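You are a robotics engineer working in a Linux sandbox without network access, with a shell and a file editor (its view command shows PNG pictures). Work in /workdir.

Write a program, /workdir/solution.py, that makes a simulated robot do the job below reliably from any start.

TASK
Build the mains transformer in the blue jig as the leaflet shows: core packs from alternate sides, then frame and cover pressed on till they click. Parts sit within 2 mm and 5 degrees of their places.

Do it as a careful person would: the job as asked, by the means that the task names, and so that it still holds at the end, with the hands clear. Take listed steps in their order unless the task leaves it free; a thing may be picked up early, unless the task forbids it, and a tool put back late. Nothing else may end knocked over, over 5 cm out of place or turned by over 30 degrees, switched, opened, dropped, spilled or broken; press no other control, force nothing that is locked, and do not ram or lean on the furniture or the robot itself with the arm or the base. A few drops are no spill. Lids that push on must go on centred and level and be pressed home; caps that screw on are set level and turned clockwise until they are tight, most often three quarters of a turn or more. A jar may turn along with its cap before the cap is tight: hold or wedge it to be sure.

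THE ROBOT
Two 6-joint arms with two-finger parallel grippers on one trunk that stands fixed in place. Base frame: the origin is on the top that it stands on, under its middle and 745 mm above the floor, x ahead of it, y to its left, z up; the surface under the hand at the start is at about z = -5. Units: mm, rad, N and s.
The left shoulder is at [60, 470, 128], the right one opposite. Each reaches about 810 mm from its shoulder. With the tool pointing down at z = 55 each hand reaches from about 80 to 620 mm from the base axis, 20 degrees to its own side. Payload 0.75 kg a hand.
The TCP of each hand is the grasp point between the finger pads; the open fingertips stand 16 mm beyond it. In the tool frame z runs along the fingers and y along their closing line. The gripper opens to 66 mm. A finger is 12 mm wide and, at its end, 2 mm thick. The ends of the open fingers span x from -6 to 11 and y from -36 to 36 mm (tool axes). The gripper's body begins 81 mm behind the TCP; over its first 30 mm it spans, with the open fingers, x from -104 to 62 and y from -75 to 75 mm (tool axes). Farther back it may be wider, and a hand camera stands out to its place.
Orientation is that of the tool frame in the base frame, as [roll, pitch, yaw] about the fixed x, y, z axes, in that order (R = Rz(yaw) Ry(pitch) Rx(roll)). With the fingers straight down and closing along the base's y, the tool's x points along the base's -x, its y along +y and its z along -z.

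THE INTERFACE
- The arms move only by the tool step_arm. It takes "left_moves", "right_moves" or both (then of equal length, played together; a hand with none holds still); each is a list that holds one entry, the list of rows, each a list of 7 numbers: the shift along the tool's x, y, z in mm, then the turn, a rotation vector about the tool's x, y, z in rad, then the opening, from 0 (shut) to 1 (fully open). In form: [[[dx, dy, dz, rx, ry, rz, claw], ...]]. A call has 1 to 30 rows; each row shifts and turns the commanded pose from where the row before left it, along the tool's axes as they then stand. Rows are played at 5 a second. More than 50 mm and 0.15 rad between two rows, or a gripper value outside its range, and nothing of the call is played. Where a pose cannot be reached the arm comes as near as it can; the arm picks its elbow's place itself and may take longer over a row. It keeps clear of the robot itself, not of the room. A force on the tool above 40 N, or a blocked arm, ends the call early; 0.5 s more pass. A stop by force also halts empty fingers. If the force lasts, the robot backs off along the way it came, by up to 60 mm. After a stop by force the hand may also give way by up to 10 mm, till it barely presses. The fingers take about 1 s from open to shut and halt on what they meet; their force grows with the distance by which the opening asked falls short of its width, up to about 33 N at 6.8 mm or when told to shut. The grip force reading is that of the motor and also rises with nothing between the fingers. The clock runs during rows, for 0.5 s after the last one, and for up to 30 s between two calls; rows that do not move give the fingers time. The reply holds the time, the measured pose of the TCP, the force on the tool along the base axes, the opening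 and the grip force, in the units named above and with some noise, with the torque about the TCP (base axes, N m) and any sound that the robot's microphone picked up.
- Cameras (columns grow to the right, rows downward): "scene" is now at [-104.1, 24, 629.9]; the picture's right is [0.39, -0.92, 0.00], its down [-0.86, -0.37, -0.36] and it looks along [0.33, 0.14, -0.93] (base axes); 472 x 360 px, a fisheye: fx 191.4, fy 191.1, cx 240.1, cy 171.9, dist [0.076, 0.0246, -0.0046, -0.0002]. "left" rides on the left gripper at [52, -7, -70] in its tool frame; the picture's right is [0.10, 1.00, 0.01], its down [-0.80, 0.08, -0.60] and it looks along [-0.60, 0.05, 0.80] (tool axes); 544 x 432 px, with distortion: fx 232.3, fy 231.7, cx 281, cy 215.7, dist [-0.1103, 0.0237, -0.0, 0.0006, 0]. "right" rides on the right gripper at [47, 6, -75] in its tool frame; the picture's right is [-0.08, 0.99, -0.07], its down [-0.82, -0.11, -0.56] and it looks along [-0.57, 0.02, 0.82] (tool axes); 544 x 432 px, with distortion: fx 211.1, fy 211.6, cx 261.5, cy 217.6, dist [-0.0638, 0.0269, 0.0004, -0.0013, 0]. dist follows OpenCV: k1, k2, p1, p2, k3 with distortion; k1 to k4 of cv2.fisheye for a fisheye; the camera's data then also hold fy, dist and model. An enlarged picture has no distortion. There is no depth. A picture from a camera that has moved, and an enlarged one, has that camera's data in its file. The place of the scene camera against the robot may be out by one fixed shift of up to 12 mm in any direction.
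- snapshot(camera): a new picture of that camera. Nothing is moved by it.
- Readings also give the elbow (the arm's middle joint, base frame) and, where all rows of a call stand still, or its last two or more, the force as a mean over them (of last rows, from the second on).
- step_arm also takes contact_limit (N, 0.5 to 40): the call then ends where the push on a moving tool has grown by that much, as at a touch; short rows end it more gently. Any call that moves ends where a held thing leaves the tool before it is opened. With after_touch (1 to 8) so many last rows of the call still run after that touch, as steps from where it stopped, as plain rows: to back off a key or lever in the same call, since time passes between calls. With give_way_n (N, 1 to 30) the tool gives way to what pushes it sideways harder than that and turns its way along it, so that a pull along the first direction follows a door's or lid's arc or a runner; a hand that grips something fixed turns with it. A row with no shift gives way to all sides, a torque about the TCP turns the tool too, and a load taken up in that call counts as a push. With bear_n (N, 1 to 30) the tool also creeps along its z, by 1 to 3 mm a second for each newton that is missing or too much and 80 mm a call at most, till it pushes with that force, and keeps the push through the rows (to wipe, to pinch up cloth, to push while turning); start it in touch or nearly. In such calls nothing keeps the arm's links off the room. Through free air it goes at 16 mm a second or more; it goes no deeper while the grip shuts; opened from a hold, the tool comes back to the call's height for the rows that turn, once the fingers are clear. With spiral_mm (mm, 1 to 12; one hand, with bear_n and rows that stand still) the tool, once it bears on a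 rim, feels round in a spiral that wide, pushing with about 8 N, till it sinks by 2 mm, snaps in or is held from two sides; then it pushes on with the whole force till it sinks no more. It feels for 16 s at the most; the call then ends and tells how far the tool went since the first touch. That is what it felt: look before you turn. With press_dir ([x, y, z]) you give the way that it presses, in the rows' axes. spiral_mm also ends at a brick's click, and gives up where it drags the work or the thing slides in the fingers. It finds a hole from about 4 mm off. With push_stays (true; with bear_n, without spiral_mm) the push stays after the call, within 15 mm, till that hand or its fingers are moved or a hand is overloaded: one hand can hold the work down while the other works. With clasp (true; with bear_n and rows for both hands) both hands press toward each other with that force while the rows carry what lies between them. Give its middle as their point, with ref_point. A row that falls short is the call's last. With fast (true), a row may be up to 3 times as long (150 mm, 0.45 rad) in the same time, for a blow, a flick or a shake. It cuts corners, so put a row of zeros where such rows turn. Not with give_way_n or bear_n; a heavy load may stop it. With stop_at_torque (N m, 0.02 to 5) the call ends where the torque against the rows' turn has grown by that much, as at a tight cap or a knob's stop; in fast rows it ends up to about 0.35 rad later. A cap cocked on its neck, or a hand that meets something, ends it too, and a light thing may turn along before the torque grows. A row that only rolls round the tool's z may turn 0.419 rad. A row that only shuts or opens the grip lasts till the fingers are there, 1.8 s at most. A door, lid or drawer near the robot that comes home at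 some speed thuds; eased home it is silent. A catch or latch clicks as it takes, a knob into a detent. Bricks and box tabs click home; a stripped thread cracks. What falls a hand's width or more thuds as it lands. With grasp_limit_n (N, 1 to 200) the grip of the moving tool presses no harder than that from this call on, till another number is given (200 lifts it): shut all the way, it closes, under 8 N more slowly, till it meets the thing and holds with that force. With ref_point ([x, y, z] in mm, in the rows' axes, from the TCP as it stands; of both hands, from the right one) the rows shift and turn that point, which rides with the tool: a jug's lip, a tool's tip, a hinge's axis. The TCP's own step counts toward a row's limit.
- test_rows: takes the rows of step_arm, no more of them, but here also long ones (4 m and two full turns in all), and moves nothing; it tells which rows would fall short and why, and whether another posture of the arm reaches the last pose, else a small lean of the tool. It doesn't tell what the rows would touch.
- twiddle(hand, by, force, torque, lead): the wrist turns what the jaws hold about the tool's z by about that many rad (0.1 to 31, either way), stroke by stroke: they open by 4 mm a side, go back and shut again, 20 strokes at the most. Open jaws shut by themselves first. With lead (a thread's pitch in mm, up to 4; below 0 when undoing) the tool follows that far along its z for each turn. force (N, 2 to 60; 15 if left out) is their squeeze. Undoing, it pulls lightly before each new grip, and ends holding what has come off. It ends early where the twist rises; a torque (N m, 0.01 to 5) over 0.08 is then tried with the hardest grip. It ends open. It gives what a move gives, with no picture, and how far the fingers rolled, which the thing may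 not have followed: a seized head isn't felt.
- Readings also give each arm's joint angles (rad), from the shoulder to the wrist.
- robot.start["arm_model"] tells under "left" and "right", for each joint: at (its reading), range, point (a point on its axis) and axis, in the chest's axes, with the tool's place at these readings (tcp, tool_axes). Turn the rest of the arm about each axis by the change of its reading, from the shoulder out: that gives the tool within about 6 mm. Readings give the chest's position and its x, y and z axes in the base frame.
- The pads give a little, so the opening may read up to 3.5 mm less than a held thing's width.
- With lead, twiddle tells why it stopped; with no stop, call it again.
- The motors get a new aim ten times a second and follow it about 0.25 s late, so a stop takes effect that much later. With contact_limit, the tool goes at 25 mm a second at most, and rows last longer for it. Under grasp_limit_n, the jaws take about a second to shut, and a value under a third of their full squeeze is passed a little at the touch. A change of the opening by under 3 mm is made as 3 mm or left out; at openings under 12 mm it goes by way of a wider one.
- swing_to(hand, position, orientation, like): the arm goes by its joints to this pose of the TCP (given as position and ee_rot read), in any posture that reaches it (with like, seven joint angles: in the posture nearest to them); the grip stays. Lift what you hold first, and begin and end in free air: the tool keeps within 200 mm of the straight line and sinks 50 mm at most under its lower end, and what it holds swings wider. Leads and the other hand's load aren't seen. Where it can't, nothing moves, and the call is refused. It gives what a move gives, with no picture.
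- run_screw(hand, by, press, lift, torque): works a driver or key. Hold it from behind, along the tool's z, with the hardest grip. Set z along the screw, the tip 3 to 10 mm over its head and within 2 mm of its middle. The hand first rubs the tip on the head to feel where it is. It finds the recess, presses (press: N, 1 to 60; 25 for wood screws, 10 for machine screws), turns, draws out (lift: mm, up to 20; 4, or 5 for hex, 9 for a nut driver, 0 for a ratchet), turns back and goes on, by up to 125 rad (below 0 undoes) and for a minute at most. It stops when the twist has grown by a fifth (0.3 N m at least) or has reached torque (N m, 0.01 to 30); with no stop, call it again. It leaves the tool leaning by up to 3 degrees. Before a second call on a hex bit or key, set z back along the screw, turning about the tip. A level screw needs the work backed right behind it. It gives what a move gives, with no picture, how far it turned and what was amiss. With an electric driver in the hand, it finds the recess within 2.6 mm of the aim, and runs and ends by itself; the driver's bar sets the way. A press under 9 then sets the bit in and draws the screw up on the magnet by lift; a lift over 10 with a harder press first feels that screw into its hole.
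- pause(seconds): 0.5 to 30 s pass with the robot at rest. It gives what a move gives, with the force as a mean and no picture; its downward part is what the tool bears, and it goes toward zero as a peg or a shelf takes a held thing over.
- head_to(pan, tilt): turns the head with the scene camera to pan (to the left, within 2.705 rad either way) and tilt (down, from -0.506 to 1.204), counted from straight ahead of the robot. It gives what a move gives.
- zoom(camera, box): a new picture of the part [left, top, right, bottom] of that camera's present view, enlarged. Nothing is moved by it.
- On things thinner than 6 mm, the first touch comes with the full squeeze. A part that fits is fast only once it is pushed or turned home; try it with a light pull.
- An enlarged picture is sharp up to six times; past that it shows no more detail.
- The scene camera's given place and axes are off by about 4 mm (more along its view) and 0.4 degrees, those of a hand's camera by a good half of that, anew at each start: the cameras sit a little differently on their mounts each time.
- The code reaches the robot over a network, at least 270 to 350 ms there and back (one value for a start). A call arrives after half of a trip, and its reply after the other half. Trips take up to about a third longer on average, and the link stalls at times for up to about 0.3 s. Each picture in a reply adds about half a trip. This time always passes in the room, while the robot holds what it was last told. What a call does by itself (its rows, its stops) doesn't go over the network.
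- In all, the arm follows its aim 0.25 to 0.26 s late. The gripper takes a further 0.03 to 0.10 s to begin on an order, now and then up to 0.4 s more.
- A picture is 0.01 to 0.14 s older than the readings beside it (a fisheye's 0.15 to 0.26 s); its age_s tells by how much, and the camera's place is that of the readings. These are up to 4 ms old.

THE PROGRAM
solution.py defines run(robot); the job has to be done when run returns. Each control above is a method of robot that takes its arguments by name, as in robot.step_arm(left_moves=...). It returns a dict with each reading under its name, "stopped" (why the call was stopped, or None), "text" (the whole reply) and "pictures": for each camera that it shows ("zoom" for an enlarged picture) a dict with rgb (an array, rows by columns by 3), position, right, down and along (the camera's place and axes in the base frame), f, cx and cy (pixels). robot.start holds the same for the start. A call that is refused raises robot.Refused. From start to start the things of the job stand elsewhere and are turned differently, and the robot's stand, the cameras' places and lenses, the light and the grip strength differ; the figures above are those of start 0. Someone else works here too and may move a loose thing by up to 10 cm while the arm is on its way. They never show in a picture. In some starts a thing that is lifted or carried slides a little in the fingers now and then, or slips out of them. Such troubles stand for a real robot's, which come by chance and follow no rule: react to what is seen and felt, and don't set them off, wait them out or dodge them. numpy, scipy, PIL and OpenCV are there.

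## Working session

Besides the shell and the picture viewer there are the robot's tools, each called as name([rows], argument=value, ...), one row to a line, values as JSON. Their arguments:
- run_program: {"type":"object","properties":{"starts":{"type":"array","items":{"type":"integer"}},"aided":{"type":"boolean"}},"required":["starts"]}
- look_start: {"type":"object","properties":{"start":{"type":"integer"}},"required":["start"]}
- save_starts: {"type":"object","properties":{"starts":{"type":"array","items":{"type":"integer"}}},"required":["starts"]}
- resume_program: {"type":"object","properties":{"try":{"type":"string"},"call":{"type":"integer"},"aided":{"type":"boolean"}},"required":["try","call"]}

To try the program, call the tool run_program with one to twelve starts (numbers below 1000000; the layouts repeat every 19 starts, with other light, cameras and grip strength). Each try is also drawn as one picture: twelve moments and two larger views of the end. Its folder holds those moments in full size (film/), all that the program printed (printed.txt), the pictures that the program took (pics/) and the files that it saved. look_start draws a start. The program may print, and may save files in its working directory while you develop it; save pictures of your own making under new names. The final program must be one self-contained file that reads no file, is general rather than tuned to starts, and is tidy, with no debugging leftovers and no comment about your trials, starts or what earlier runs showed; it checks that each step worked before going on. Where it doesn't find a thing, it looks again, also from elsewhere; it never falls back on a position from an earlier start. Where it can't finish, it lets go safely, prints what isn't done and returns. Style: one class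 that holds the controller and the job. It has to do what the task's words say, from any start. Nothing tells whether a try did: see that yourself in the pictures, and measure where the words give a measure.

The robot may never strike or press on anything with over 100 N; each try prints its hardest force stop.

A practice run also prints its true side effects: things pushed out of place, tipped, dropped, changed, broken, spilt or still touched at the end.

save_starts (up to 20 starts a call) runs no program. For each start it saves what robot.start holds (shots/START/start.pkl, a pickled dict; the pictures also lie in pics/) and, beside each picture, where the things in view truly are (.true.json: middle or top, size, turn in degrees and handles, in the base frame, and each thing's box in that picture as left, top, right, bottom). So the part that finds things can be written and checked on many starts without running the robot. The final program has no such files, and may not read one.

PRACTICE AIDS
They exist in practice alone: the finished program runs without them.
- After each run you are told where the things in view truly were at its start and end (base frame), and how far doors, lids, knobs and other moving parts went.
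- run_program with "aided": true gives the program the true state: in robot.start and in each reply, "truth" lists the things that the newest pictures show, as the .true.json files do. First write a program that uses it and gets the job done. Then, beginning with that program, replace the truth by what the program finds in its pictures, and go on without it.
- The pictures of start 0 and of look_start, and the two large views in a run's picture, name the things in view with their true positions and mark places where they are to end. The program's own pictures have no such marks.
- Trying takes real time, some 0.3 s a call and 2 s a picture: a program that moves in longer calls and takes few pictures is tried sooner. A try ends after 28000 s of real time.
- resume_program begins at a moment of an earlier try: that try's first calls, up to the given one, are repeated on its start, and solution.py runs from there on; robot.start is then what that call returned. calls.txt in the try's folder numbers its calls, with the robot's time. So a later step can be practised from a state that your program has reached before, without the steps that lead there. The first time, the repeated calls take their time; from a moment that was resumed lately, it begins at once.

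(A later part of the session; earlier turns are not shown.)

```bash
cd /workdir && cat src/f_motion.py
```

```text
# -------------------------------------------------------------- controller

# What the filter estimates.  For each arm: six joint offsets, four terms of sag, a fixed and
# a wandering error of the tool.  Then the things' scale, the jig and the part in view.
ARM_DOUBT = np.r_[[0.03] * 6, [0.006] * 4, [0.8] * 3, [0.005] * 3, [0.35] * 3, [0.002] * 3]
SCALE_SLOT, JIG_SLOTS, PART_SLOTS = 44, np.arange(45, 51), np.arange(51, 57)
FULL_OPENING = 66.0

# The leaflet's steps: each part and its place on the jig, whose x runs from left to right.
STEPS = [Body(COIL, shift(z=-POCKET)),
         *[Body(shape, turn(z=np.pi * (k + side)) @ shift(x, 0, k * LAYER))
           for k in range(4) for shape, side, x in ((E_PACK, 0, -4.5), (I_PACK, 1, -18.4))],
         Body(FRAME, frame()), Body(COVER, shift(z=41.5))]
LAST_PACK = 8

# From where each part goes home, and how far from there it arrives, in its own frame.
ENTRY = {"coil": (0, 0, POCKET + 3), "E pack": (-30, 0, 2.5), "I pack": (-4.5, 0, 2.5),
         "frame": (0, 0, 35), "cover": (0, 0, 10)}
ARRIVAL = {"coil": (0, 0, 14), "E pack": (-10, 0, 14), "I pack": (-10, 0, 14),
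           "frame": (0, 0, 30), "cover": (0, 0, 16)}

# How the fingers take each upright part: (yaw, cost) of the hand, and (x, z, cost) of their tips.
GRIPS = {"coil": ([(90, 0), (-90, 0), (0, 0.5), (180, 0.5)], [(0, 41, 0)]),
         "E pack": ([(0, 0), (180, 2)], [(-1.5, 2, 0), (-10, 2, 0.5), (7, 2, 0.5)]),
         "I pack": ([(0, 0), (180, 2)], [(-2.5, 2, 0)]),
         "frame": ([(90, 0), (-90, 0)], [(0, 26, 0)]),
         "cover": ([(0, 0), (180, 0), (90, 0), (-90, 0)], [(0, 5, 0)])}
WIDTHS = {"coil": (26.2, 33.4), "E pack": (36, 54), "I pack": (9, 54), "frame": (52.6, 54),
          "cover": (29.3, 33.3)}
OFF_CENTRE = {"coil": (5, 11), "E pack": (11, 22.5), "I pack": (3, 18), "frame": (0, 18),
              "cover": (8, 9)}
HEIGHTS = {"coil": (41, 25, 9), "E pack": (2,), "I pack": (2,), "frame": (26, 12), "cover": (5, 10)}
LOOKALIKE = {"coil": (0, 0, 90), "E pack": (0, 0, 180), "I pack": (0, 90, 0), "frame": (0, 0, 90),
             "cover": (0, 0, 90)}
WEIGHTS = {"coil": 0.6, "E pack": 0.9, "I pack": 0.3, "frame": 0.5, "cover": 0.1}
PITCHES = (0, -0.2, 0.2, -0.38, 0.38)
CLICKING = ("frame", "cover")
HOVER, MOST_LEAN, MOST_ASIDE = 60, 1.05, 680
TOLERANCE = (2, 2, 2, 5 * DEG, 5 * DEG, 5 * DEG)
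TURN_SLACK = (0.015, 0.015, 0.012)


class TransformerBuilder:
    """Moves the arms, keeps track of the things, and does the leaflet's steps."""

    def __init__(self, robot):
        self.robot, self.reading = robot, dict(robot.start)
        self.arms = []
        for k, hand in enumerate(HANDS):
            self.arm = SimpleNamespace(
                hand=hand, claw=1.0, errors=np.zeros(22), slots=np.arange(22) + 22 * k,
                shoulder=np.add(robot.start["arm_model"][hand]["point"][1],
                                robot.start["chest position"]),
                lens=robot.start["pictures"][hand], mount_fix=frame(), calibrated=False,
                bias=np.zeros(6), refused=[], adrift=True)
            self.arm.command = self.arm.looked_from = self.read()
            self.arm.mount = inv(self.read()) @ camera_pose(self.arm.lens)
            self.arms.append(self.arm)
        self.doubt = np.diag(np.r_[ARM_DOUBT, ARM_DOUBT, 0.015, [10, 10, 7, 0, 0, 0.02] * 2] ** 2)
        self.fixtures = [POLE] + [Body(STAND, frame(at=arm.shoulder)) for arm in self.arms]
        self.jig, self.scale = None, 1.0
        self.scene = self.scene_jig = self.view = None
        self.scene_fix, self.first_seen = frame(), {}
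        self.loose, self.free_spots, self.phantoms, self.scouted = [], [], [], []
        self.built, self.checked, self.faulty = [], 0, np.inf
        self.held = self.grip = self.way_out = self.lost = None
        self.chances = 0
        self.clicked = self.unsure = self.troubled = False

    # ---- where the tool is

    def read(self):
        """The tool's pose by the motors."""
        angles = self.reading[self.arm.hand + "_ee_rot"]
        return frame(Rotation.from_euler("xyz", angles).as_matrix(),
                     self.reading[self.arm.hand + "_position"])

    def opening(self):
        return self.reading[self.arm.hand + "_opening"]

    def load(self):
        return norm(self.reading[self.arm.hand + "_force"])

    def joints(self):
        return inverse(self.arm.shoulder, self.read())

    def sag(self, q):
        """The joints' errors for each of the ten terms that model them."""
        return np.c_[np.eye(6), np.diag(jacobian(self.arm.shoulder, q)[2] / 300)[:, 1:5]]

    def true_links(self, q):
        errors = self.arm.errors
        poses = links(self.arm.shoulder, q + self.sag(q) @ errors[:10])
        poses[6] = poses[6] @ nudged(frame(), errors[10:16] + errors[16:])
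        return poses

    def tool(self):
        """The tool's true pose, as far as the cameras have shown it."""
        return self.true_links(self.joints())[6]

    def joints_for(self, tool):
        """What the joints read when the tool truly is at this pose."""
        errors = self.arm.errors
        q = inverse(self.arm.shoulder, tool @ inv(nudged(frame(), errors[10:16] + errors[16:])))
        return q - self.sag(q - errors[:6]) @ errors[:10]

    # ---- moving

    def note(self, reply):
        self.reading.update(reply)
        heard = reply["text"].partition("heard:")[2].partition("\n")[0]
        self.clicked |= "snap" in heard or "click" in heard
        return reply

    def rows(self, path):
        """The rows that lead the command through these joint angles, and where it ends."""
        pose, rows = self.arm.command, []
        for q in path:
            goal = forward(self.arm.shoulder, q)
            way = gap(pose, goal)
            for left in range(int(max(norm(way[:3]) / 45, norm(way[3:]) / 0.14)) + 1, 0, -1):
                step = inv(pose) @ between(pose, goal, 1 / left)
                step = np.r_[step[:3, 3].round(1), (rotvec(step) / DEG).round(2) * DEG]
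                rows.append([*step.tolist(), self.arm.claw])
                pose = pose @ nudged(frame(), step)
        return rows, pose

    def send(self, rows, **options):
        """Plays rows.  A stop or a row that falls short is a mishap."""
        for first in range(0, len(rows), 30):
            moves = {self.arm.hand + "_moves": [rows[first:first + 30]]}
            reply = self.note(self.robot.step_arm(**moves, **options))
            short = "out of reach" in reply["text"]
            if short:
                self.arm.refused.append(inverse(self.arm.shoulder, self.arm.command))
            if short or reply["stopped"]:
                self.arm.command, self.arm.adrift = self.read(), True
                raise RuntimeError(reply["stopped"] or "a pose was out of reach")

    def play(self, path, force=(0, 0, 0)):
        """Leads the joints along a path while the fingertips push with a force (N)."""
        q = path[-1]
        rates = jacobian(self.arm.shoulder, q, apply(forward(self.arm.shoulder, q), TIP))[:3]
        weight = WEIGHTS[self.held.shape.name] * self.scale ** 3 if self.held else 0
        lean = self.arm.bias + np.add(force, (0, 0, weight)) @ rates / STIFFNESS
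        rows, self.arm.command = self.rows([q + lean - droop(q) for q in path])
        self.send(rows)

    def reset_command(self):
        """Rows shift the commanded pose, which is only known for sure after a swing to it."""
        hand, q = self.arm.hand, self.joints()
        pose = forward(self.arm.shoulder, q + self.arm.bias - droop(q))
        self.note(self.robot.swing_to(
            hand=hand, position=pose[:3, 3].tolist(), like=self.reading[hand + "_joint angles"],
            orientation=Rotation.from_matrix(pose[:3, :3]).as_euler("xyz").tolist()))
        self.arm.command, self.arm.adrift = pose, False

    def steady(self):
        """Lets the arm come to rest, so that the readings hold for the next picture."""
        self.note(self.robot.pause(seconds=0.5))

    def set_claw(self, opening):
        self.arm.claw = float(np.clip(opening / FULL_OPENING, 0, 1))
        self.send([[0.0] * 6 + [self.arm.claw]] * 2)

    def glide(self, goal, pace=3.0, force=(0, 0, 0)):
        """Moves the tool straight; each joint's command leads by what its friction takes."""
        start = self.tool()
        way = gap(start, goal)
        count = int(max(norm(way[:3]), 150 * norm(way[3:])) / pace) + 3
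        shares = 1 - np.linspace(1, 0, count + 1) ** 1.4
        path = np.clip([self.joints_for(between(start, goal, share)) for share in shares],
                       np.minimum(JOINT_LOW, self.joints()), np.maximum(JOINT_HIGH, self.joints()))
        pull = np.clip(np.diff(path, axis=0) / np.diff(shares)[:, None] / 0.002, -1, 1)
        first = path[0] + 0.7 * drag(path[0]) * pull[0]
        self.play([first, *(path[1:] + drag(path[-1]) * pull)], force)
        DBG.move(self, 'glide', path[-1], path[0], force)  # dbg

    def business_end(self):
        """The point that has to be placed, in the tool's frame."""
        return self.held.pose[:3, 3] if self.held else TIP

    def miss(self, goal):
        """The shift and the turn that would bring the business end to where the goal has it."""
        end = frame(at=self.business_end())
        return gap(self.tool() @ end, goal @ end)

    def trim(self, goal, aside, height, force=None):
        """Mends a small miss with the few joints that serve best; the others stay stuck.

        A dying shake takes those joints through their friction.  With a force, the tool
        is to bear on something.  While it is in the air, the miss tunes the commands.
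        """
        q, slack = self.joints(), np.array([aside, aside, height, *TURN_SLACK])
        rates = jacobian(self.arm.shoulder, q, apply(self.read(), self.business_end()))
        rates, miss = rates / slack[:, None], self.miss(goal) / slack

        def step_of(free):
            return np.linalg.lstsq(rates * free, miss, rcond=None)[0]

        def expected(free):
            return norm(np.c_[rates @ step_of(free) - miss, 0.4 * rates * SCATTER * free])

        choices = np.array(list(itertools.product((0, 1), repeat=6)))[1:]
        free = min(choices if force is None else choices[choices[:, 1] == 1], key=expected)
        target, shake = q + step_of(free), (drag(q) + BREAKAWAY) * free
        self.play([target + shake * (1.3 - 0.13 * k) * (-1) ** k for k in range(8)] + [target],
                  (0, 0, 0) if force is None else force)
        DBG.move(self, 'trim', target, q, force)  # dbg
        if force is None or self.miss(goal)[2] < -1.5:
            self.arm.bias += 0.3 * free * np.clip(target - self.joints(), -0.01, 0.01)

    def settle(self, goal, aside, height, force=None, tries=8):
        """Trims until the business end is within a slack (mm) of where the goal has it.

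        Gives the distance that is left.
        """
        bias = self.arm.bias.copy()
        if norm(self.miss(goal)[:3]) > 4 and force is None:
            self.glide(goal)
        for _ in range(tries):
            miss = np.abs(self.miss(goal))
            if norm(miss[:2]) < aside and (miss[2:] < (height, *TURN_SLACK)).all():
                break
            self.trim(goal, aside, height, force)
            if self.load() > 22:
                break
        DBG.say('settle', _, self.miss(goal) * DBG.U, force)  # dbg
        if self.miss(goal)[2] < -1.5 and self.reading[self.arm.hand + "_force"][2] > 5:
            self.arm.bias = bias
        return norm(self.miss(goal)[:3])

    def rise(self, by):
        self.glide(shift(z=by) @ self.tool(), 5.0)

    # ---- finding a way

    def table(self):
        return self.jig.pose[2, 3] - DECK * self.scale if self.jig else 0.0

    def assembly(self):
        return [Body(b.shape, self.jig.pose @ b.pose, self.scale) for b in self.built]

    def things(self):
        return [self.jig, *self.assembly(), *self.loose] if self.jig else []

    def room(self, path, working=False):
        """The room that the arm has at each of these joint angles.

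        The fingertips of a working hand don't count.  The robot keeps its arm off the
        pole by the readings, so these count there, too.  What stands far out to the sides
        isn't known, so the arm keeps away from there.
        """
        ends = finger_backs(58, (15, 28, 42, 56)) if working else finger_backs(self.opening())
        if self.held and not working:
            box = np.linspace(self.held.shape.low, self.held.shape.high, 4) * self.scale
            ends = np.r_[ends, apply(self.held.pose, block(*box.T))]
        spheres = np.r_[SPHERES, np.c_[np.full(len(ends), 6), ends, np.zeros(len(ends))]]
        poses = np.array([(self.true_links(q), links(self.arm.shoulder, q)) for q in path])
        on = poses[:, :, spheres[:, 0].astype(int)].swapaxes(0, 1)
        true, read = np.einsum("kpsij,sj->kpsi", on[..., :3, :3], spheres[:, 1:4]) + on[..., :3, 3]
        least = np.minimum.reduce([true[..., 2] - self.table(), clearance(POLE, read),
                                   MOST_ASIDE - np.abs(true[..., 1])])
        for body in self.fixtures:
            own = (spheres[:, 0] == 1) * (body.shape is STAND)
            least = np.minimum(least, clearance(body, true) + 1000 * own)
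        for body in self.things():
            least = np.minimum(least, clearance(body, true) + 1000 * working * (spheres[:, 4] == 0))
        return (least - spheres[:, 4]).min(1)

    def room_at(self, tool):
        """The room that the arm has for work at a tool pose; none if it can't be there."""
        q = self.joints_for(tool)
        if within_range(q, 0.1) and all(np.abs(q - bad).max() > 0.05 for bad in self.arm.refused):
            return self.room([q], working=True)[0]
        return 0.0

    def route(self, goal):
        """Joint angles at the corners of a free way to the goal, as low and short as may be."""
        start = self.joints()
        ends, rooms = [self.true_links(q)[6] for q in (start, goal)], self.room([start, goal])
        spare = min(4, leeway([start, goal], self.opening())) - 1

        def via(pose, height, radius):
            out = pose[:2, 3] - self.arm.shoulder[:2]
            place = self.arm.shoulder[:2] + out * np.clip(norm(out), 170, radius) / norm(out)
            return self.joints_for(frame(pose[:3, :3], (*place, max(height, pose[2, 3]))))

        def free(path, caution):
            places = np.array([self.true_links(q)[6, :3, 3] for q in path])
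            needed = [min(room, 0.7 * room) - 1.5 + norms((places - end[:3, 3]) * caution)
                      for room, end in zip(rooms, ends)]
            return ((self.room(path) > np.minimum(np.minimum(*needed), 15)).all()
                    and leeway(path, self.opening()) > spare)

        low, top = sorted(pose[2, 3] for pose in ends)
        detours = sorted(itertools.product((low, top, top + 30, top + 70, top + 130, 330, 380),
                                           (900, 480, 400, 320, 240, 170)),
                         key=lambda detour: detour[0] - 0.3 * min(detour[1], 550))
        for aside, (height, radius) in itertools.product((0.5, 0.08), detours):
            lifts = np.minimum(height, (height, top + 30, low + 130, low + 60, low))
            for lift in np.unique(lifts)[::-1]:
                way = [start, via(ends[0], lift, 900), via(ends[0], height, radius),
                       via(ends[1], height, radius), via(ends[1], lift, 900), goal]
                if (all(within_range(q) or norm(q - start) < 1e-3 for q in way)
                        and free(self.along(way, 15), (aside, aside, 0.08))):
                    return way
        self.arm.refused.append(goal)
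        return None

    def along(self, way, stride):
        """Joint angles along a way, about a stride (mm) apart."""
        path = []
        for a, b in zip(way, way[1:]):
            speed = np.max([np.abs(jacobian(self.arm.shoulder, q) @ (b - a)) for q in (a, b)], 0)
            count = int(np.ceil(max(norm(speed[:3]), 200 * norm(speed[3:])) / stride - 0.02))
            path += [a + (b - a) * (k + 1) / count for k in range(count)]
        return path or [way[-1]]

    def travel(self, goal):
        """Goes through free air to a tool pose, or to joint angles."""
        goal = self.joints_for(goal) if goal.ndim == 2 else goal
        way = self.route(goal)
        if way is None:
            raise RuntimeError("there is no free way for the arm")
        self.play(self.along(way, 20 if self.held else 27) + [goal])

    def use(self, arm):
        """Makes this arm the working one; the other gets out of its way."""
        if arm is not self.arm:
            self.park()
            self.arm = arm

    def park(self):
        if np.abs(self.joints() - PARKED).max() > 0.1:
            self.travel(PARKED)
```

```bash
cd /workdir && cat src/g_look.py
```

```text
    # ---- looking with a hand camera

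    def zoom(self, camera, lens, points):
        """An enlarged picture that covers points given in the camera's frame."""
        uv, size = project(lens, points), np.array(lens["rgb"].shape[1::-1])
        low, high = np.clip(uv.min(0), 0, size - 60), np.clip(uv.max(0), 60, size)
        centre, half = (low + high) / 2, np.maximum((high - low) / 2, 30)
        box = np.r_[np.maximum(centre - half, 0), np.minimum(centre + half, size)]
        return self.robot.zoom(camera=camera, box=box.astype(int).tolist())["pictures"]["zoom"]

    def camera(self):
        return self.tool() @ self.arm.mount_fix @ self.arm.mount

    def hand_view(self, points, margin):
        local = apply(inv(self.camera()), points)[:, None] + block(both(margin), both(margin), [0])
        picture = self.zoom(self.arm.hand, self.arm.lens, local.reshape(-1, 3))
        return make_view(picture, self.tool() @ self.arm.mount_fix @ inv(self.read())
                         @ camera_pose(picture))

    def in_hand(self):
        return moved(self.held, self.tool())

    def in_the_way(self, body):
        """What may hide parts of a body from the hand camera."""
        near = [b for b in self.things() + ([self.in_hand()] if self.held else [])
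                if norm(middle(b) - middle(body)) < 170
                and (b.shape is not body.shape or norm(middle(b) - middle(body)) > 5)]
        return [Body(fingers_shape(self.opening()), self.tool()), *near]

    def calibrate_camera(self):
        """Finds how the camera truly sits against the fingers."""
        view = self.hand_view([self.tool()[:3, 3]], 55)
        fingers = Body(fingers_shape(self.opening()), self.tool())
        guesses = [moved(fingers, frame(at=view.pose[:3, 2] * d)) for d in range(-8, 9, 2)]
        best = max((fit(view, guess, (), spread(3, 3, 0.004, 0.004), fingers.pose, 1.0)
                    for guess in sweep(view, guesses, (), 9, 3, 0.5, 1.0)),
                   key=lambda found: found.support)
        DBG.view('fingers', view, [best.body], (), best.support, gap(fingers.pose, best.body.pose))  # dbg
        if best.support > 0.5:
            self.arm.mount_fix = inv(best.body.pose) @ fingers.pose @ self.arm.mount_fix
            self.arm.calibrated = True

    def sensitivity(self, body, slots):
        """How the seen pose of a body departs from the believed one with each unknown."""
        q, tool, at = self.joints(), self.tool(), body.pose[:3, 3]
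        joints = jacobian(self.arm.shoulder, q + self.arm.errors[:6], at) @ self.sag(q)
        axes = np.kron(np.eye(2), tool[:3, :3])
        axes[:3, 3:] = np.cross(tool[:3, :3].T, at - tool[:3, 3]).T
        rates = np.zeros((6, len(self.doubt)))
        rates[:, self.arm.slots] = -np.c_[joints, axes, axes]
        rates[:3, SCALE_SLOT] = self.camera()[:3, 3] - at
        rates[:, slots] = np.eye(6)
        return rates

    def forget(self, slots, doubt, keep=0.0):
        """Lets what is known of some unknowns fade towards a given doubt."""
        self.doubt[slots] *= keep
        self.doubt[:, slots] *= keep
        self.doubt[slots, slots] += (1 - keep ** 2) * np.square(doubt)

    def learn(self, body, slots, found):
        """Updates the arms' errors, the scale, the jig and a body from a sight of it."""
        errors, scale, jig = [arm.errors for arm in self.arms], self.scale, self.jig
        seen, information = inv(self.camera()) @ found.body.pose, found.information[:6, :6]
        noise = spread(0.1, 0.1, 0.002, 0.002)[:6, :6]
        weight = np.linalg.solve(9 * np.eye(6) + information @ noise, information)
        change, now = np.zeros(len(self.doubt)), body

        def corrected(old, by):
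            return Body(old.shape, nudged(old.pose, by), self.scale)

        for _ in range(3):
            rates = self.sensitivity(now, slots)
            gain = self.doubt @ rates.T @ np.linalg.solve(
                np.eye(6) + weight @ rates @ self.doubt @ rates.T, weight)
            sighted = self.camera() @ frame(seen[:3, :3], seen[:3, 3] * self.scale / scale)
            change = gain @ (gap(now.pose, sighted) + rates @ change)
            for arm, before in zip(self.arms, errors):
                arm.errors = before + change[arm.slots]
            self.scale = scale * np.exp(change[SCALE_SLOT])
            self.jig, now = corrected(jig, change[JIG_SLOTS]), corrected(body, change[slots])
        self.doubt -= gain @ rates @ self.doubt
        self.doubt = (self.doubt + self.doubt.T) / 2
        return now

    def match(self, view, body, doubt, axis=(0, 0, 1)):
        """The best fit of a body that may be off by a doubt, turned mainly about one axis."""
        others, sight = self.in_the_way(body), middle(body) - view.pose[:3, 3]
        far, size = norm(sight), norm(body.shape.high - body.shape.low) / 2
        reach = 3 * np.sqrt(np.linalg.eigvalsh(doubt[:3, :3])[-1])
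        cell = float(np.clip(reach / 12, 0.5, size / 30))

        def steps(limit, step):
            count = min(int(limit / step), 7)
            return np.arange(-count, count + 1) * max(step, limit / 7)

        turns = steps(3 * np.sqrt(axis @ doubt[3:6, 3:6] @ axis), 2 * cell / size)
        depths = steps(2.5 * np.sqrt(sight @ doubt[:3, :3] @ sight) / far ** 2, 2.5 * cell / size)
        guesses = [moved(rocked(body, np.multiply(axis, angle)), frame(at=sight * share))
                   for angle in turns for share in depths]
        starts = [body]
        if reach > 2:
            starts += sweep(view, guesses, others, reach, 3, cell, 2 * cell)
        fits = [fit(view, start, others, doubt, body.pose, 2 * cell) for start in starts]

        def merit(seen):
            off = gap(body.pose, seen.pose)
            return likeness(view, seen, others) - 0.005 * off @ np.linalg.solve(doubt[:6, :6], off)

        best = max((f._replace(support=merit(f.body)) for f in fits), key=lambda f: f.support)
        DBG.view('match ' + body.shape.name, view, [best.body], others, best.support, gap(body.pose, best.body.pose), prior=body, doubt=doubt)  # dbg
        return best

    def locate(self, body, slots, also=(), least=0.55):
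        """Looks at a body and learns from it; None if it isn't there."""
        self.steady()
        if not (self.arm.calibrated or self.held):
            self.calibrate_camera()
        travelled = norm(gap(self.arm.looked_from, self.read()) * [1, 1, 1, 150, 150, 150])
        keep = np.exp(-(travelled + 3) / 150)
        self.forget(self.arm.slots[16:], ARM_DOUBT[16:], keep)
        self.arm.errors[16:] *= keep
        self.arm.looked_from = self.read()
        body = body._replace(scale=self.scale)
        rates, doubt = self.sensitivity(body, slots), spread(0.5, 0.5, 0.004, 0.006)
        doubt[:6, :6] += 1.5 * rates @ self.doubt @ rates.T
        margin = 6 + 2.5 * np.sqrt(np.diag(doubt)[:2].max())
        self.view = self.hand_view(np.concatenate([corners(b) for b in (body, *also)]), margin)
        found = self.match(self.view, body, doubt)
        if found.support < least or (body.shape is I_PACK and hue_share(
                self.view, found.body, self.in_the_way(body),
                table_colour(self.view.picture["rgb"])) < 0.25):
            return None
        return self.learn(body, slots, found)

    def viewpoints(self, point, heights, margin):
        """Joint angles with some room at which the camera sees a point between the fingers."""
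        eye, poses = (self.arm.mount_fix @ self.arm.mount)[:3, 3], []
        for height, pitch, yaw in itertools.product(heights, (0, -0.3, 0.3), range(0, 360, 30)):
            pose = turn(z=yaw * DEG) @ DOWN @ turn(y=pitch)
            sight = pose[:3, :3] @ ((20, 0, TIP[2]) - eye)
            pose = frame(at=point - apply(pose, eye)) @ pose
            poses.append(frame(at=sight * (self.table() + height - pose[2, 3]) / sight[2]) @ pose)
        return [self.joints_for(pose) for pose in poses if self.room_at(pose) > margin]

    def calibrate_arm(self):
        """Looks at the jig from several sides, which shows the errors of the arm's joints.

        Tells how often the jig was seen.
        """
        visited, sights = [], 0
        for heights, margin in (((190, 260), 45), ((130, 190), 25), ((120, 230), 20),
                                ((120,), 20)):
            poses = self.viewpoints(self.jig.pose[:3, 3], heights, margin)
            if not poses:
                continue
            q = max(poses, key=lambda q: min(
                (norm((q - v) * (2, 2, 2, 1, 2, 0.6)) for v in visited),
                default=-norm(q - self.joints())))
            visited.append(q)
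            self.travel(q)
            sights += self.locate(self.jig, JIG_SLOTS) is not None
            DBG.say('cal', self.arm.hand, self.arm.errors[:10] * 1e3, self.scale, self.jig.pose[:3, 3], yaw_of(self.jig.pose) / DEG)  # dbg
        return sights

    # ---- looking with the scene camera

    def overview(self, pan):
        self.note(self.robot.head_to(pan=float(pan), tilt=1.15))
        self.scene = self.robot.snapshot(camera="scene")["pictures"]["scene"]
        return self.scene

    def scene_view(self, point, half):
        """An enlarged view of the table about a point, past the camera's pole."""
        pan = np.clip(np.round(np.arctan2(point[1], point[0] + 30) / 0.75), -3, 3) * 0.75
        if abs(pan - self.reading["head pan, tilt"][0]) > 0.1:
            self.overview(pan)
        around = point + block((-half, 0, half), (-half, 0, half), [0])
        picture = self.zoom("scene", self.scene,
                            apply(inv(self.scene_fix @ camera_pose(self.scene)), around))
        return make_view(picture, self.scene_fix @ camera_pose(picture))

    def find_jig(self):
        for pan in (0.0, 1.5, -1.5, 0.75, -0.75, 2.25, -2.25):
            picture = self.overview(pan)
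            _, tone = table_plan(picture, np.arange(-100, 400, 10), np.arange(-300, 300, 10), 0)
            for slab in blue_slabs(picture, np.median(tone, (0, 1)), 5):
                view = self.scene_view(slab[:3, 3], 140)
                guesses = [Body(JIG, shift(z=20) @ slab @ turn(z=a * DEG), scale)
                           for a in range(-8, 9, 2) for scale in np.arange(0.88, 1.13, 0.03)]
                for guess in sweep(view, guesses, [POLE], 30, 3, 2):
                    found = fit(view, grounded(view, guess, -5), [POLE],
                                spread(20, 0.5, 0.003, 0.1, 0.05), reach=4)
                    DBG.view('scene jig', view, [found.body], [POLE], found.support)  # dbg
                    if found.support > 0.65:
                        pose = found.body.pose
                        self.jig = placed(found.body, flat(*pose[:3, 3], yaw_of(pose)))
                        self.scale, self.scene_jig = found.body.scale, pose[:3, 3]
                        return
        raise RuntimeError("the jig was not found")

    def find_leaflet(self):
        """Finds the leaflet, and lets the jig's x run from its reader's left to right."""
        found = []
        for pan in (2.25, 0.0, -2.25, 1.2, -1.2):
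            found.append(match_leaflet(self.overview(pan), self.table(), self.jig.pose[:3, 3]))
            if found[-1][0] > 0.7:
                break
        score, leaflet = max(found, key=lambda item: item[0])
        DBG.say('leaflet', score, leaflet.pose[:3, 3], yaw_of(leaflet.pose) / DEG)  # dbg
        if score < 0.5:
            raise RuntimeError("the leaflet was not found")
        self.fixtures.append(leaflet)
        if leaflet.pose[:3, 0] @ self.jig.pose[:3, 0] < 0:
            self.jig = placed(self.jig, self.jig.pose @ turn(z=np.pi))

    # ---- finding the parts

    def busy_spots(self, view, centre, white, fingers):
        """The spots of a tile that show something, their hues and what hides them."""
        for spot in centre + block(*[np.arange(-105, 106, 70)] * 2, [0]):
            points, others = spot + block(*[np.arange(-36, 37, 2)] * 2, [15]), []
            for body in (*self.fixtures, *fingers):
                hidden = hides(body, view.pose[:3, 3], points, 8)
                points, others = points[~hidden], others + [body] * bool(hidden.any())
            uv = pixels(view, points)
            uv = (uv[inside(view, uv)] / 2).astype(int)
            if len(uv) < 100:
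                continue
            hue = hues(colours(view, points), white)
            if (edge_maps(view, 2)[:, uv[:, 1], uv[:, 0]].max(0) > 0.5).sum() >= 25:
                yield spot, hue, others + [b for b in self.things() if clearance(b, spot) < 80]
            elif len(uv) > 1300 and hue["grey"].mean() > 0.97 and all(
                    norm(spot - known) > 50 for known in self.free_spots):
                self.free_spots.append(spot)

    def levels(self, spot, disorder):
        """The heights over the table at which a part may lie about a spot."""
        levels = [0]
        if disorder == LEANING and clearance(self.jig, spot) < 40:
            top = max((corners(part)[:, 2].max() for part in self.built), default=0)
            near = np.abs(spot - self.jig.pose[:3, 3])[:2].max() < 55
            levels += list(DECK + np.arange(-3, top * near, 20))
        return levels

    def scan(self, view, centre, shapes, disorder, fingers=()):
        """Rates where parts might lie in one tile of the table."""
        white, found = table_colour(view.picture["rgb"]), []
        for spot, hue, others in self.busy_spots(view, centre, white, fingers):
            for shape, level, how in itertools.product(
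                    shapes, self.levels(spot, disorder), {min(disorder, LYING), disorder}):
                needed = list(shape.patches)[:2 if how == LYING else 1]
                if all(hue[name].sum() < 15 for name in needed):
                    continue
                resting = is_pack(shape) and disorder < LEANING
                guesses = [set_on(Body(shape, pose, 1.0 if is_rest(shape) else self.scale),
                                  spot + (0, 0, level + REST * resting))
                           for pose in attitudes(shape, how)]
                for score, body in search(view, guesses, 42, others, white, how == LEANING):
                    if resting and not on_rest(view, body, white):
                        body = grounded(view, body, spot[2])
                    if how > UPRIGHT and ends_swapped(view, body, others):
                        body = upended(body)
                    found.append((score, body))
        DBG.view('scan', view, [b for s, b in sorted(found, key=lambda f: -f[0]) if s > 0.5], fingers, max([s for s, b in found], default=0), doubt=centre)  # dbg
        return found

    def missing(self):
        """The names of the things that still matter and whose places are not known."""
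        needed = [shape.name for shape in RESTS + [step.shape for step in STEPS[len(self.built):]]]
        return set(Counter(needed) - Counter(part.shape.name for part in self.loose))

    def can_lie(self, body):
        """Whether a body has room where it is and something to lie on."""
        parts = [part for part in self.loose if not is_rest(part.shape)]
        for part in [] if is_rest(body.shape) else parts:
            below = middle(body)[2] < corners(part)[:, 2].max()
            if twins(body, part) or (below and overlap(body, part, -5)):
                return False
        if (any(collides(body, other) for other in self.things())
                or any(clearance(other, middle(body)) < 0 for other in self.fixtures)):
            return False
        sunk = moved(body, shift(z=-8))
        return corners(sunk)[:, 2].min() < self.table() + REST or any(
            collides(sunk, other) for other in self.things())

    def adopt(self, found, least):
        """Takes the best of what a scan has found for the missing things."""
        for score, body in sorted(found, key=lambda item: (item[1].shape is I_PACK, -item[0])):
            body = body if leans(body) else levelled(body)
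            doubts = sum(b.shape is body.shape and overlap(body, b, -5) for b in self.phantoms)
            doubts += 2 * (leans(body) and not any(overlap(body, b, 8) for b in self.things()))
            if (score > least + 0.06 * doubts and body.shape.name in self.missing()
                    and self.can_lie(body)):
                self.loose.append(body)
                self.first_seen.setdefault(body.shape.name, middle(body))
                DBG.say('found', body.shape.name, score, middle(body), yaw_of(body.pose) / DEG, body.pose[2, :3])  # dbg

    def tiles(self):
        return sorted(block((-170, 110, 390), (-420, -140, 140, 420), [self.table()]),
                      key=lambda centre: np.arctan2(centre[1], centre[0] + 30))

    def survey(self, centres, shapes, disorder, least=0.5):
        """Looks tiles of the table over with the scene camera, and turns it ahead again."""
        self.park()
        self.adopt([item for centre in centres for item in self.scan(
            self.scene_view(centre, 180), centre, shapes, disorder)], least)
        self.overview(0.0)

    def scout(self, centre, shapes, disorder, least=0.65):
        """Looks one tile of the table over with a hand camera, each time from another side."""
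        centre = np.array([*centre[:2], self.table()])

        def staleness(q):
            return norm(q - self.joints()) + 5 * sum(
                np.exp(-norm((q - before) * (5, 5, 5, 1, 1, 0.5))) for before in self.scouted)

        for arm in sorted(self.arms, key=lambda arm: norm(arm.shoulder - centre)):
            self.use(arm)
            poses = sorted(self.viewpoints(centre, (150,), 20), key=staleness)
            q = next(filter(self.route, poses[:3]), None)
            if q is not None:
                break
        else:
            return
        self.scouted.append(q)
        self.set_claw(FULL_OPENING)
        self.travel(q)
        view = self.hand_view(centre + block(both(110), both(110), [0]), 10)
        fingers = [Body(fingers_shape(self.opening()), self.tool())]
        for shape in shapes:
            if shape.name in self.missing():
                self.adopt(self.scan(view, centre, [shape], disorder, fingers), least)

    def look_for(self, shape, last_seen, disorder=UPRIGHT):
        """Looks for a part around where it was last seen, and everywhere if there is no other."""
        near = np.array([*last_seen[:2], self.table()])
        close = [(self.scout, near, disorder, 0.75), (self.survey, [near], UPRIGHT, 0.8),
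                 (self.scout, near, LEANING, 0.65), (self.scout, near, LEANING, 0.6)]
        grid = sorted(block(range(-200, 601, 160), range(-480, 481, 160), [self.table()]),
                      key=lambda centre: norm(centre - near))
        wide = [(self.survey, self.tiles(), LYING, 0.65)]
        wide += [(self.scout, centre, LEANING, 0.65) for centre in grid]
        for k, (look, where, how, least) in enumerate(close + wide):
            if shape.name not in self.missing() or (k >= len(close) and self.parts(shape)):
                return
            look(where, [shape], how, least)

    def parts(self, shape):
        """The loose parts of a shape, with their numbers."""
        return [item for item in enumerate(self.loose) if item[1].shape is shape]

    def find_parts(self):
        """The scene camera finds the parts; a hand camera makes sure of the packs."""
        self.survey(self.tiles(), [COIL, FRAME, COVER, E_PACK, I_PACK], UPRIGHT)
        for pack, rest in zip((E_PACK, I_PACK), RESTS):
            spots = np.array([middle(part) for _, part in self.parts(pack)])
            self.loose = [part for part in self.loose if part.shape is not pack]
            for _ in range(2):
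                if len(spots) and {pack.name, rest.name} & self.missing():
                    centre = spots[norms(spots - spots[0]) < 140].mean(0)
                    self.scout(centre, [pack, rest], UPRIGHT, 0.6)
```

```bash
cd /workdir && sed -n 300,402p src/h_job.py; cat make.py; cat ed.py; cat resume.txt; cat exp.py
```

```text
    def aim(self, place):
        """The tool pose that brings the held part to a place on the jig."""
        return self.jig.pose @ place @ inv(self.held.pose)

    def off(self, place):
        """How far the held part is from a place on the jig, along the place's axes."""
        return gap(frame(), inv(self.jig.pose @ place) @ self.in_hand().pose)

    def watch(self):
        """Measures the jig and the held part from where the hand is."""
        if self.held:
            self.check_held()
        for _ in range(2):
            if self.locate(self.jig, JIG_SLOTS):
                return
            self.forget(JIG_SLOTS, (5, 5, 3, 0, 0, 0.03), 0.7)
        raise RuntimeError("the jig was not seen")

    def lower(self, place, hardest, close=1.0):
        """Lowers the held part bit by bit, pushing harder (N) where it sticks.

        Tells whether it has come close (mm) to the height of its place.
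        """
        force = 0.0
        for _ in range(60):
            height = -self.miss(self.aim(place))[2]
            DBG.say('lower', force, self.off(place) * DBG.U, self.reading[self.arm.hand + '_force'])  # dbg
            if height < close or force > hardest:
                break
            if force:
                self.trim(self.aim(shift(z=height - 1) @ place), 0.4, 2, (0, 0, -force))
            else:
                self.glide(self.aim(shift(z=max(height - 5, close - 1.8)) @ place), 2.0)
            sunk = height + self.miss(self.aim(place))[2]
            if sunk > (2 if force else 3):
                force = 0.0
            elif sunk < 0.5 or not force:
                force = 1.3 * force + 0.25
        return height < close

    def thread(self, step):
        """Eases the held E pack into the coil, by too little to tip it; tells whether it is in."""
        for _ in range(5):
            if not self.sits(0):
                break
            before, within = (self.site(step) @ shift(-x * self.scale, 0, 0.5) for x in (29, 22.5))
            if self.settle(self.aim(before), 0.5, 0.7, (0, 0, -0.1)) > 2.5:
                self.watch()
                continue
            self.glide(self.aim(within), 2.0)
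            self.settle(self.aim(within), 1.5, 1.0, (0, 0, -0.3), 3)
            self.watch()
            standing = self.sits(0)
            leg = apply(self.in_hand().pose, np.multiply((18, 0, LAYER / 2), self.scale))
            reached = COIL.high[0] * self.scale - abs(apply(inv(self.assembly()[0].pose), leg)[0])
            DBG.say('thread', standing, reached, self.off(within) * DBG.U)  # dbg
            if standing and reached > 1.3:
                return True
            self.glide(self.way_out)
            self.watch()
        return False

    def slide(self, place):
        """Slides the held pack towards the coil, easing it sideways where it catches."""
        ahead, force = (self.jig.pose @ place)[:3, 0], 0.0
        while force <= 3 and self.off(place)[2] < 5:
            short = -self.off(place)[0]
            DBG.say('slide', force, self.off(place) * DBG.U, self.reading[self.arm.hand + '_force'])  # dbg
            if short < 0.6:
                return True
            if force:
                self.trim(self.aim(place @ shift(min(1 - short, 0))), 0.4, 1,
                          force * ahead - (0, 0, 0.3))
            else:
                self.glide(self.aim(place @ shift(min(8 - short, 0), 0, 0.5)), 2.0)
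            gained = short + self.off(place)[0]
            force = 0.0 if gained > (2 if force else 4) else 1.2 * force + 0.2
        return False

    def press(self):
        """Presses down harder and harder until it clicks."""
        q = self.joints()
        for force in np.arange(4, 40, 2.0):
            if self.clicked or self.load() > 33:
                break
            self.play([q] * 2, (0, 0, -force))
            DBG.say('press', force, self.reading[self.arm.hand + '_force'], gap(forward(self.arm.shoulder, q), self.read()) * DBG.U)  # dbg
        self.play([self.joints()] * 2)

    def insert(self, step):
        """Brings the held part from its entry to its place; tells whether it got there."""
        place = self.site(step)
        if step.shape.name in CLICKING:
            if self.lower(place, 6, 2.5):
                self.press()
            return self.clicked
        if step.shape is E_PACK and not self.thread(step):
            return False
        for _ in range(3):
            arrived = self.slide(place) if is_pack(step.shape) else self.lower(place, 6)
            if arrived:
                self.settle(self.aim(place), 0.7, 1.0, (0, 0, -0.3), 6)
import glob,sys,re
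parts=[open(f).read().strip('\n') for f in sorted(glob.glob('/workdir/src/[a-z]_*.py'))]
s=''
for p in parts: s+=('' if not s else '\n\n' if p.startswith(' ') else '\n\n\n')+p
s+='\n'
if 'final' in sys.argv: s=''.join(l for l in s.splitlines(True) if not l.rstrip().endswith('# dbg'))
else: s=s.replace('import itertools\n','import itertools\nimport sys; sys.path.insert(0, "/workdir/dev"); import dbg as DBG\n',1)
compile(s,'solution.py','exec'); open('/workdir/solution.py','w').write(s); print(len(s.splitlines()),'lines')
import glob
def rep(a,b,count=1):
    hits=[f for f in glob.glob('/workdir/src/*.py') if a in open(f).read()]
    assert len(hits)==1,(len(hits),a)
    s=open(hits[0]).read(); assert count==0 or s.count(a)==count,(s.count(a),a)
    open(hits[0],'w').write(s.replace(a,b))
def redef(name,text):
    """replace a whole def (function or method) by name"""
    import re
    hits=[(f,m) for f in glob.glob('/workdir/src/*.py') for m in re.finditer(r'^( {0,4})def %s\('%name,open(f).read(),re.M)]
    assert len(hits)==1,(len(hits),name)
    f,m=hits[0]; s=open(f).read(); n=len(m[1])
    e=re.search(r'\n\n+ {0,%d}\S'%n,s[m.end():]); end=m.end()+e.start() if e else len(s.rstrip('\n'))
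    t=text.strip('\n')
    open(f,'w').write(s[:m.start()]+t+s[end:] if t else s[:m.start()].rstrip('\n')+s[end:])
/workdir/runs/033_start21/ck/78.pkl
"""exp.py file : solution.py = sources + experiment"""
import sys,subprocess
subprocess.run(['python','/workdir/make.py'])
open('/workdir/solution.py','a').write('\n\n'+open(sys.argv[1]).read())
```

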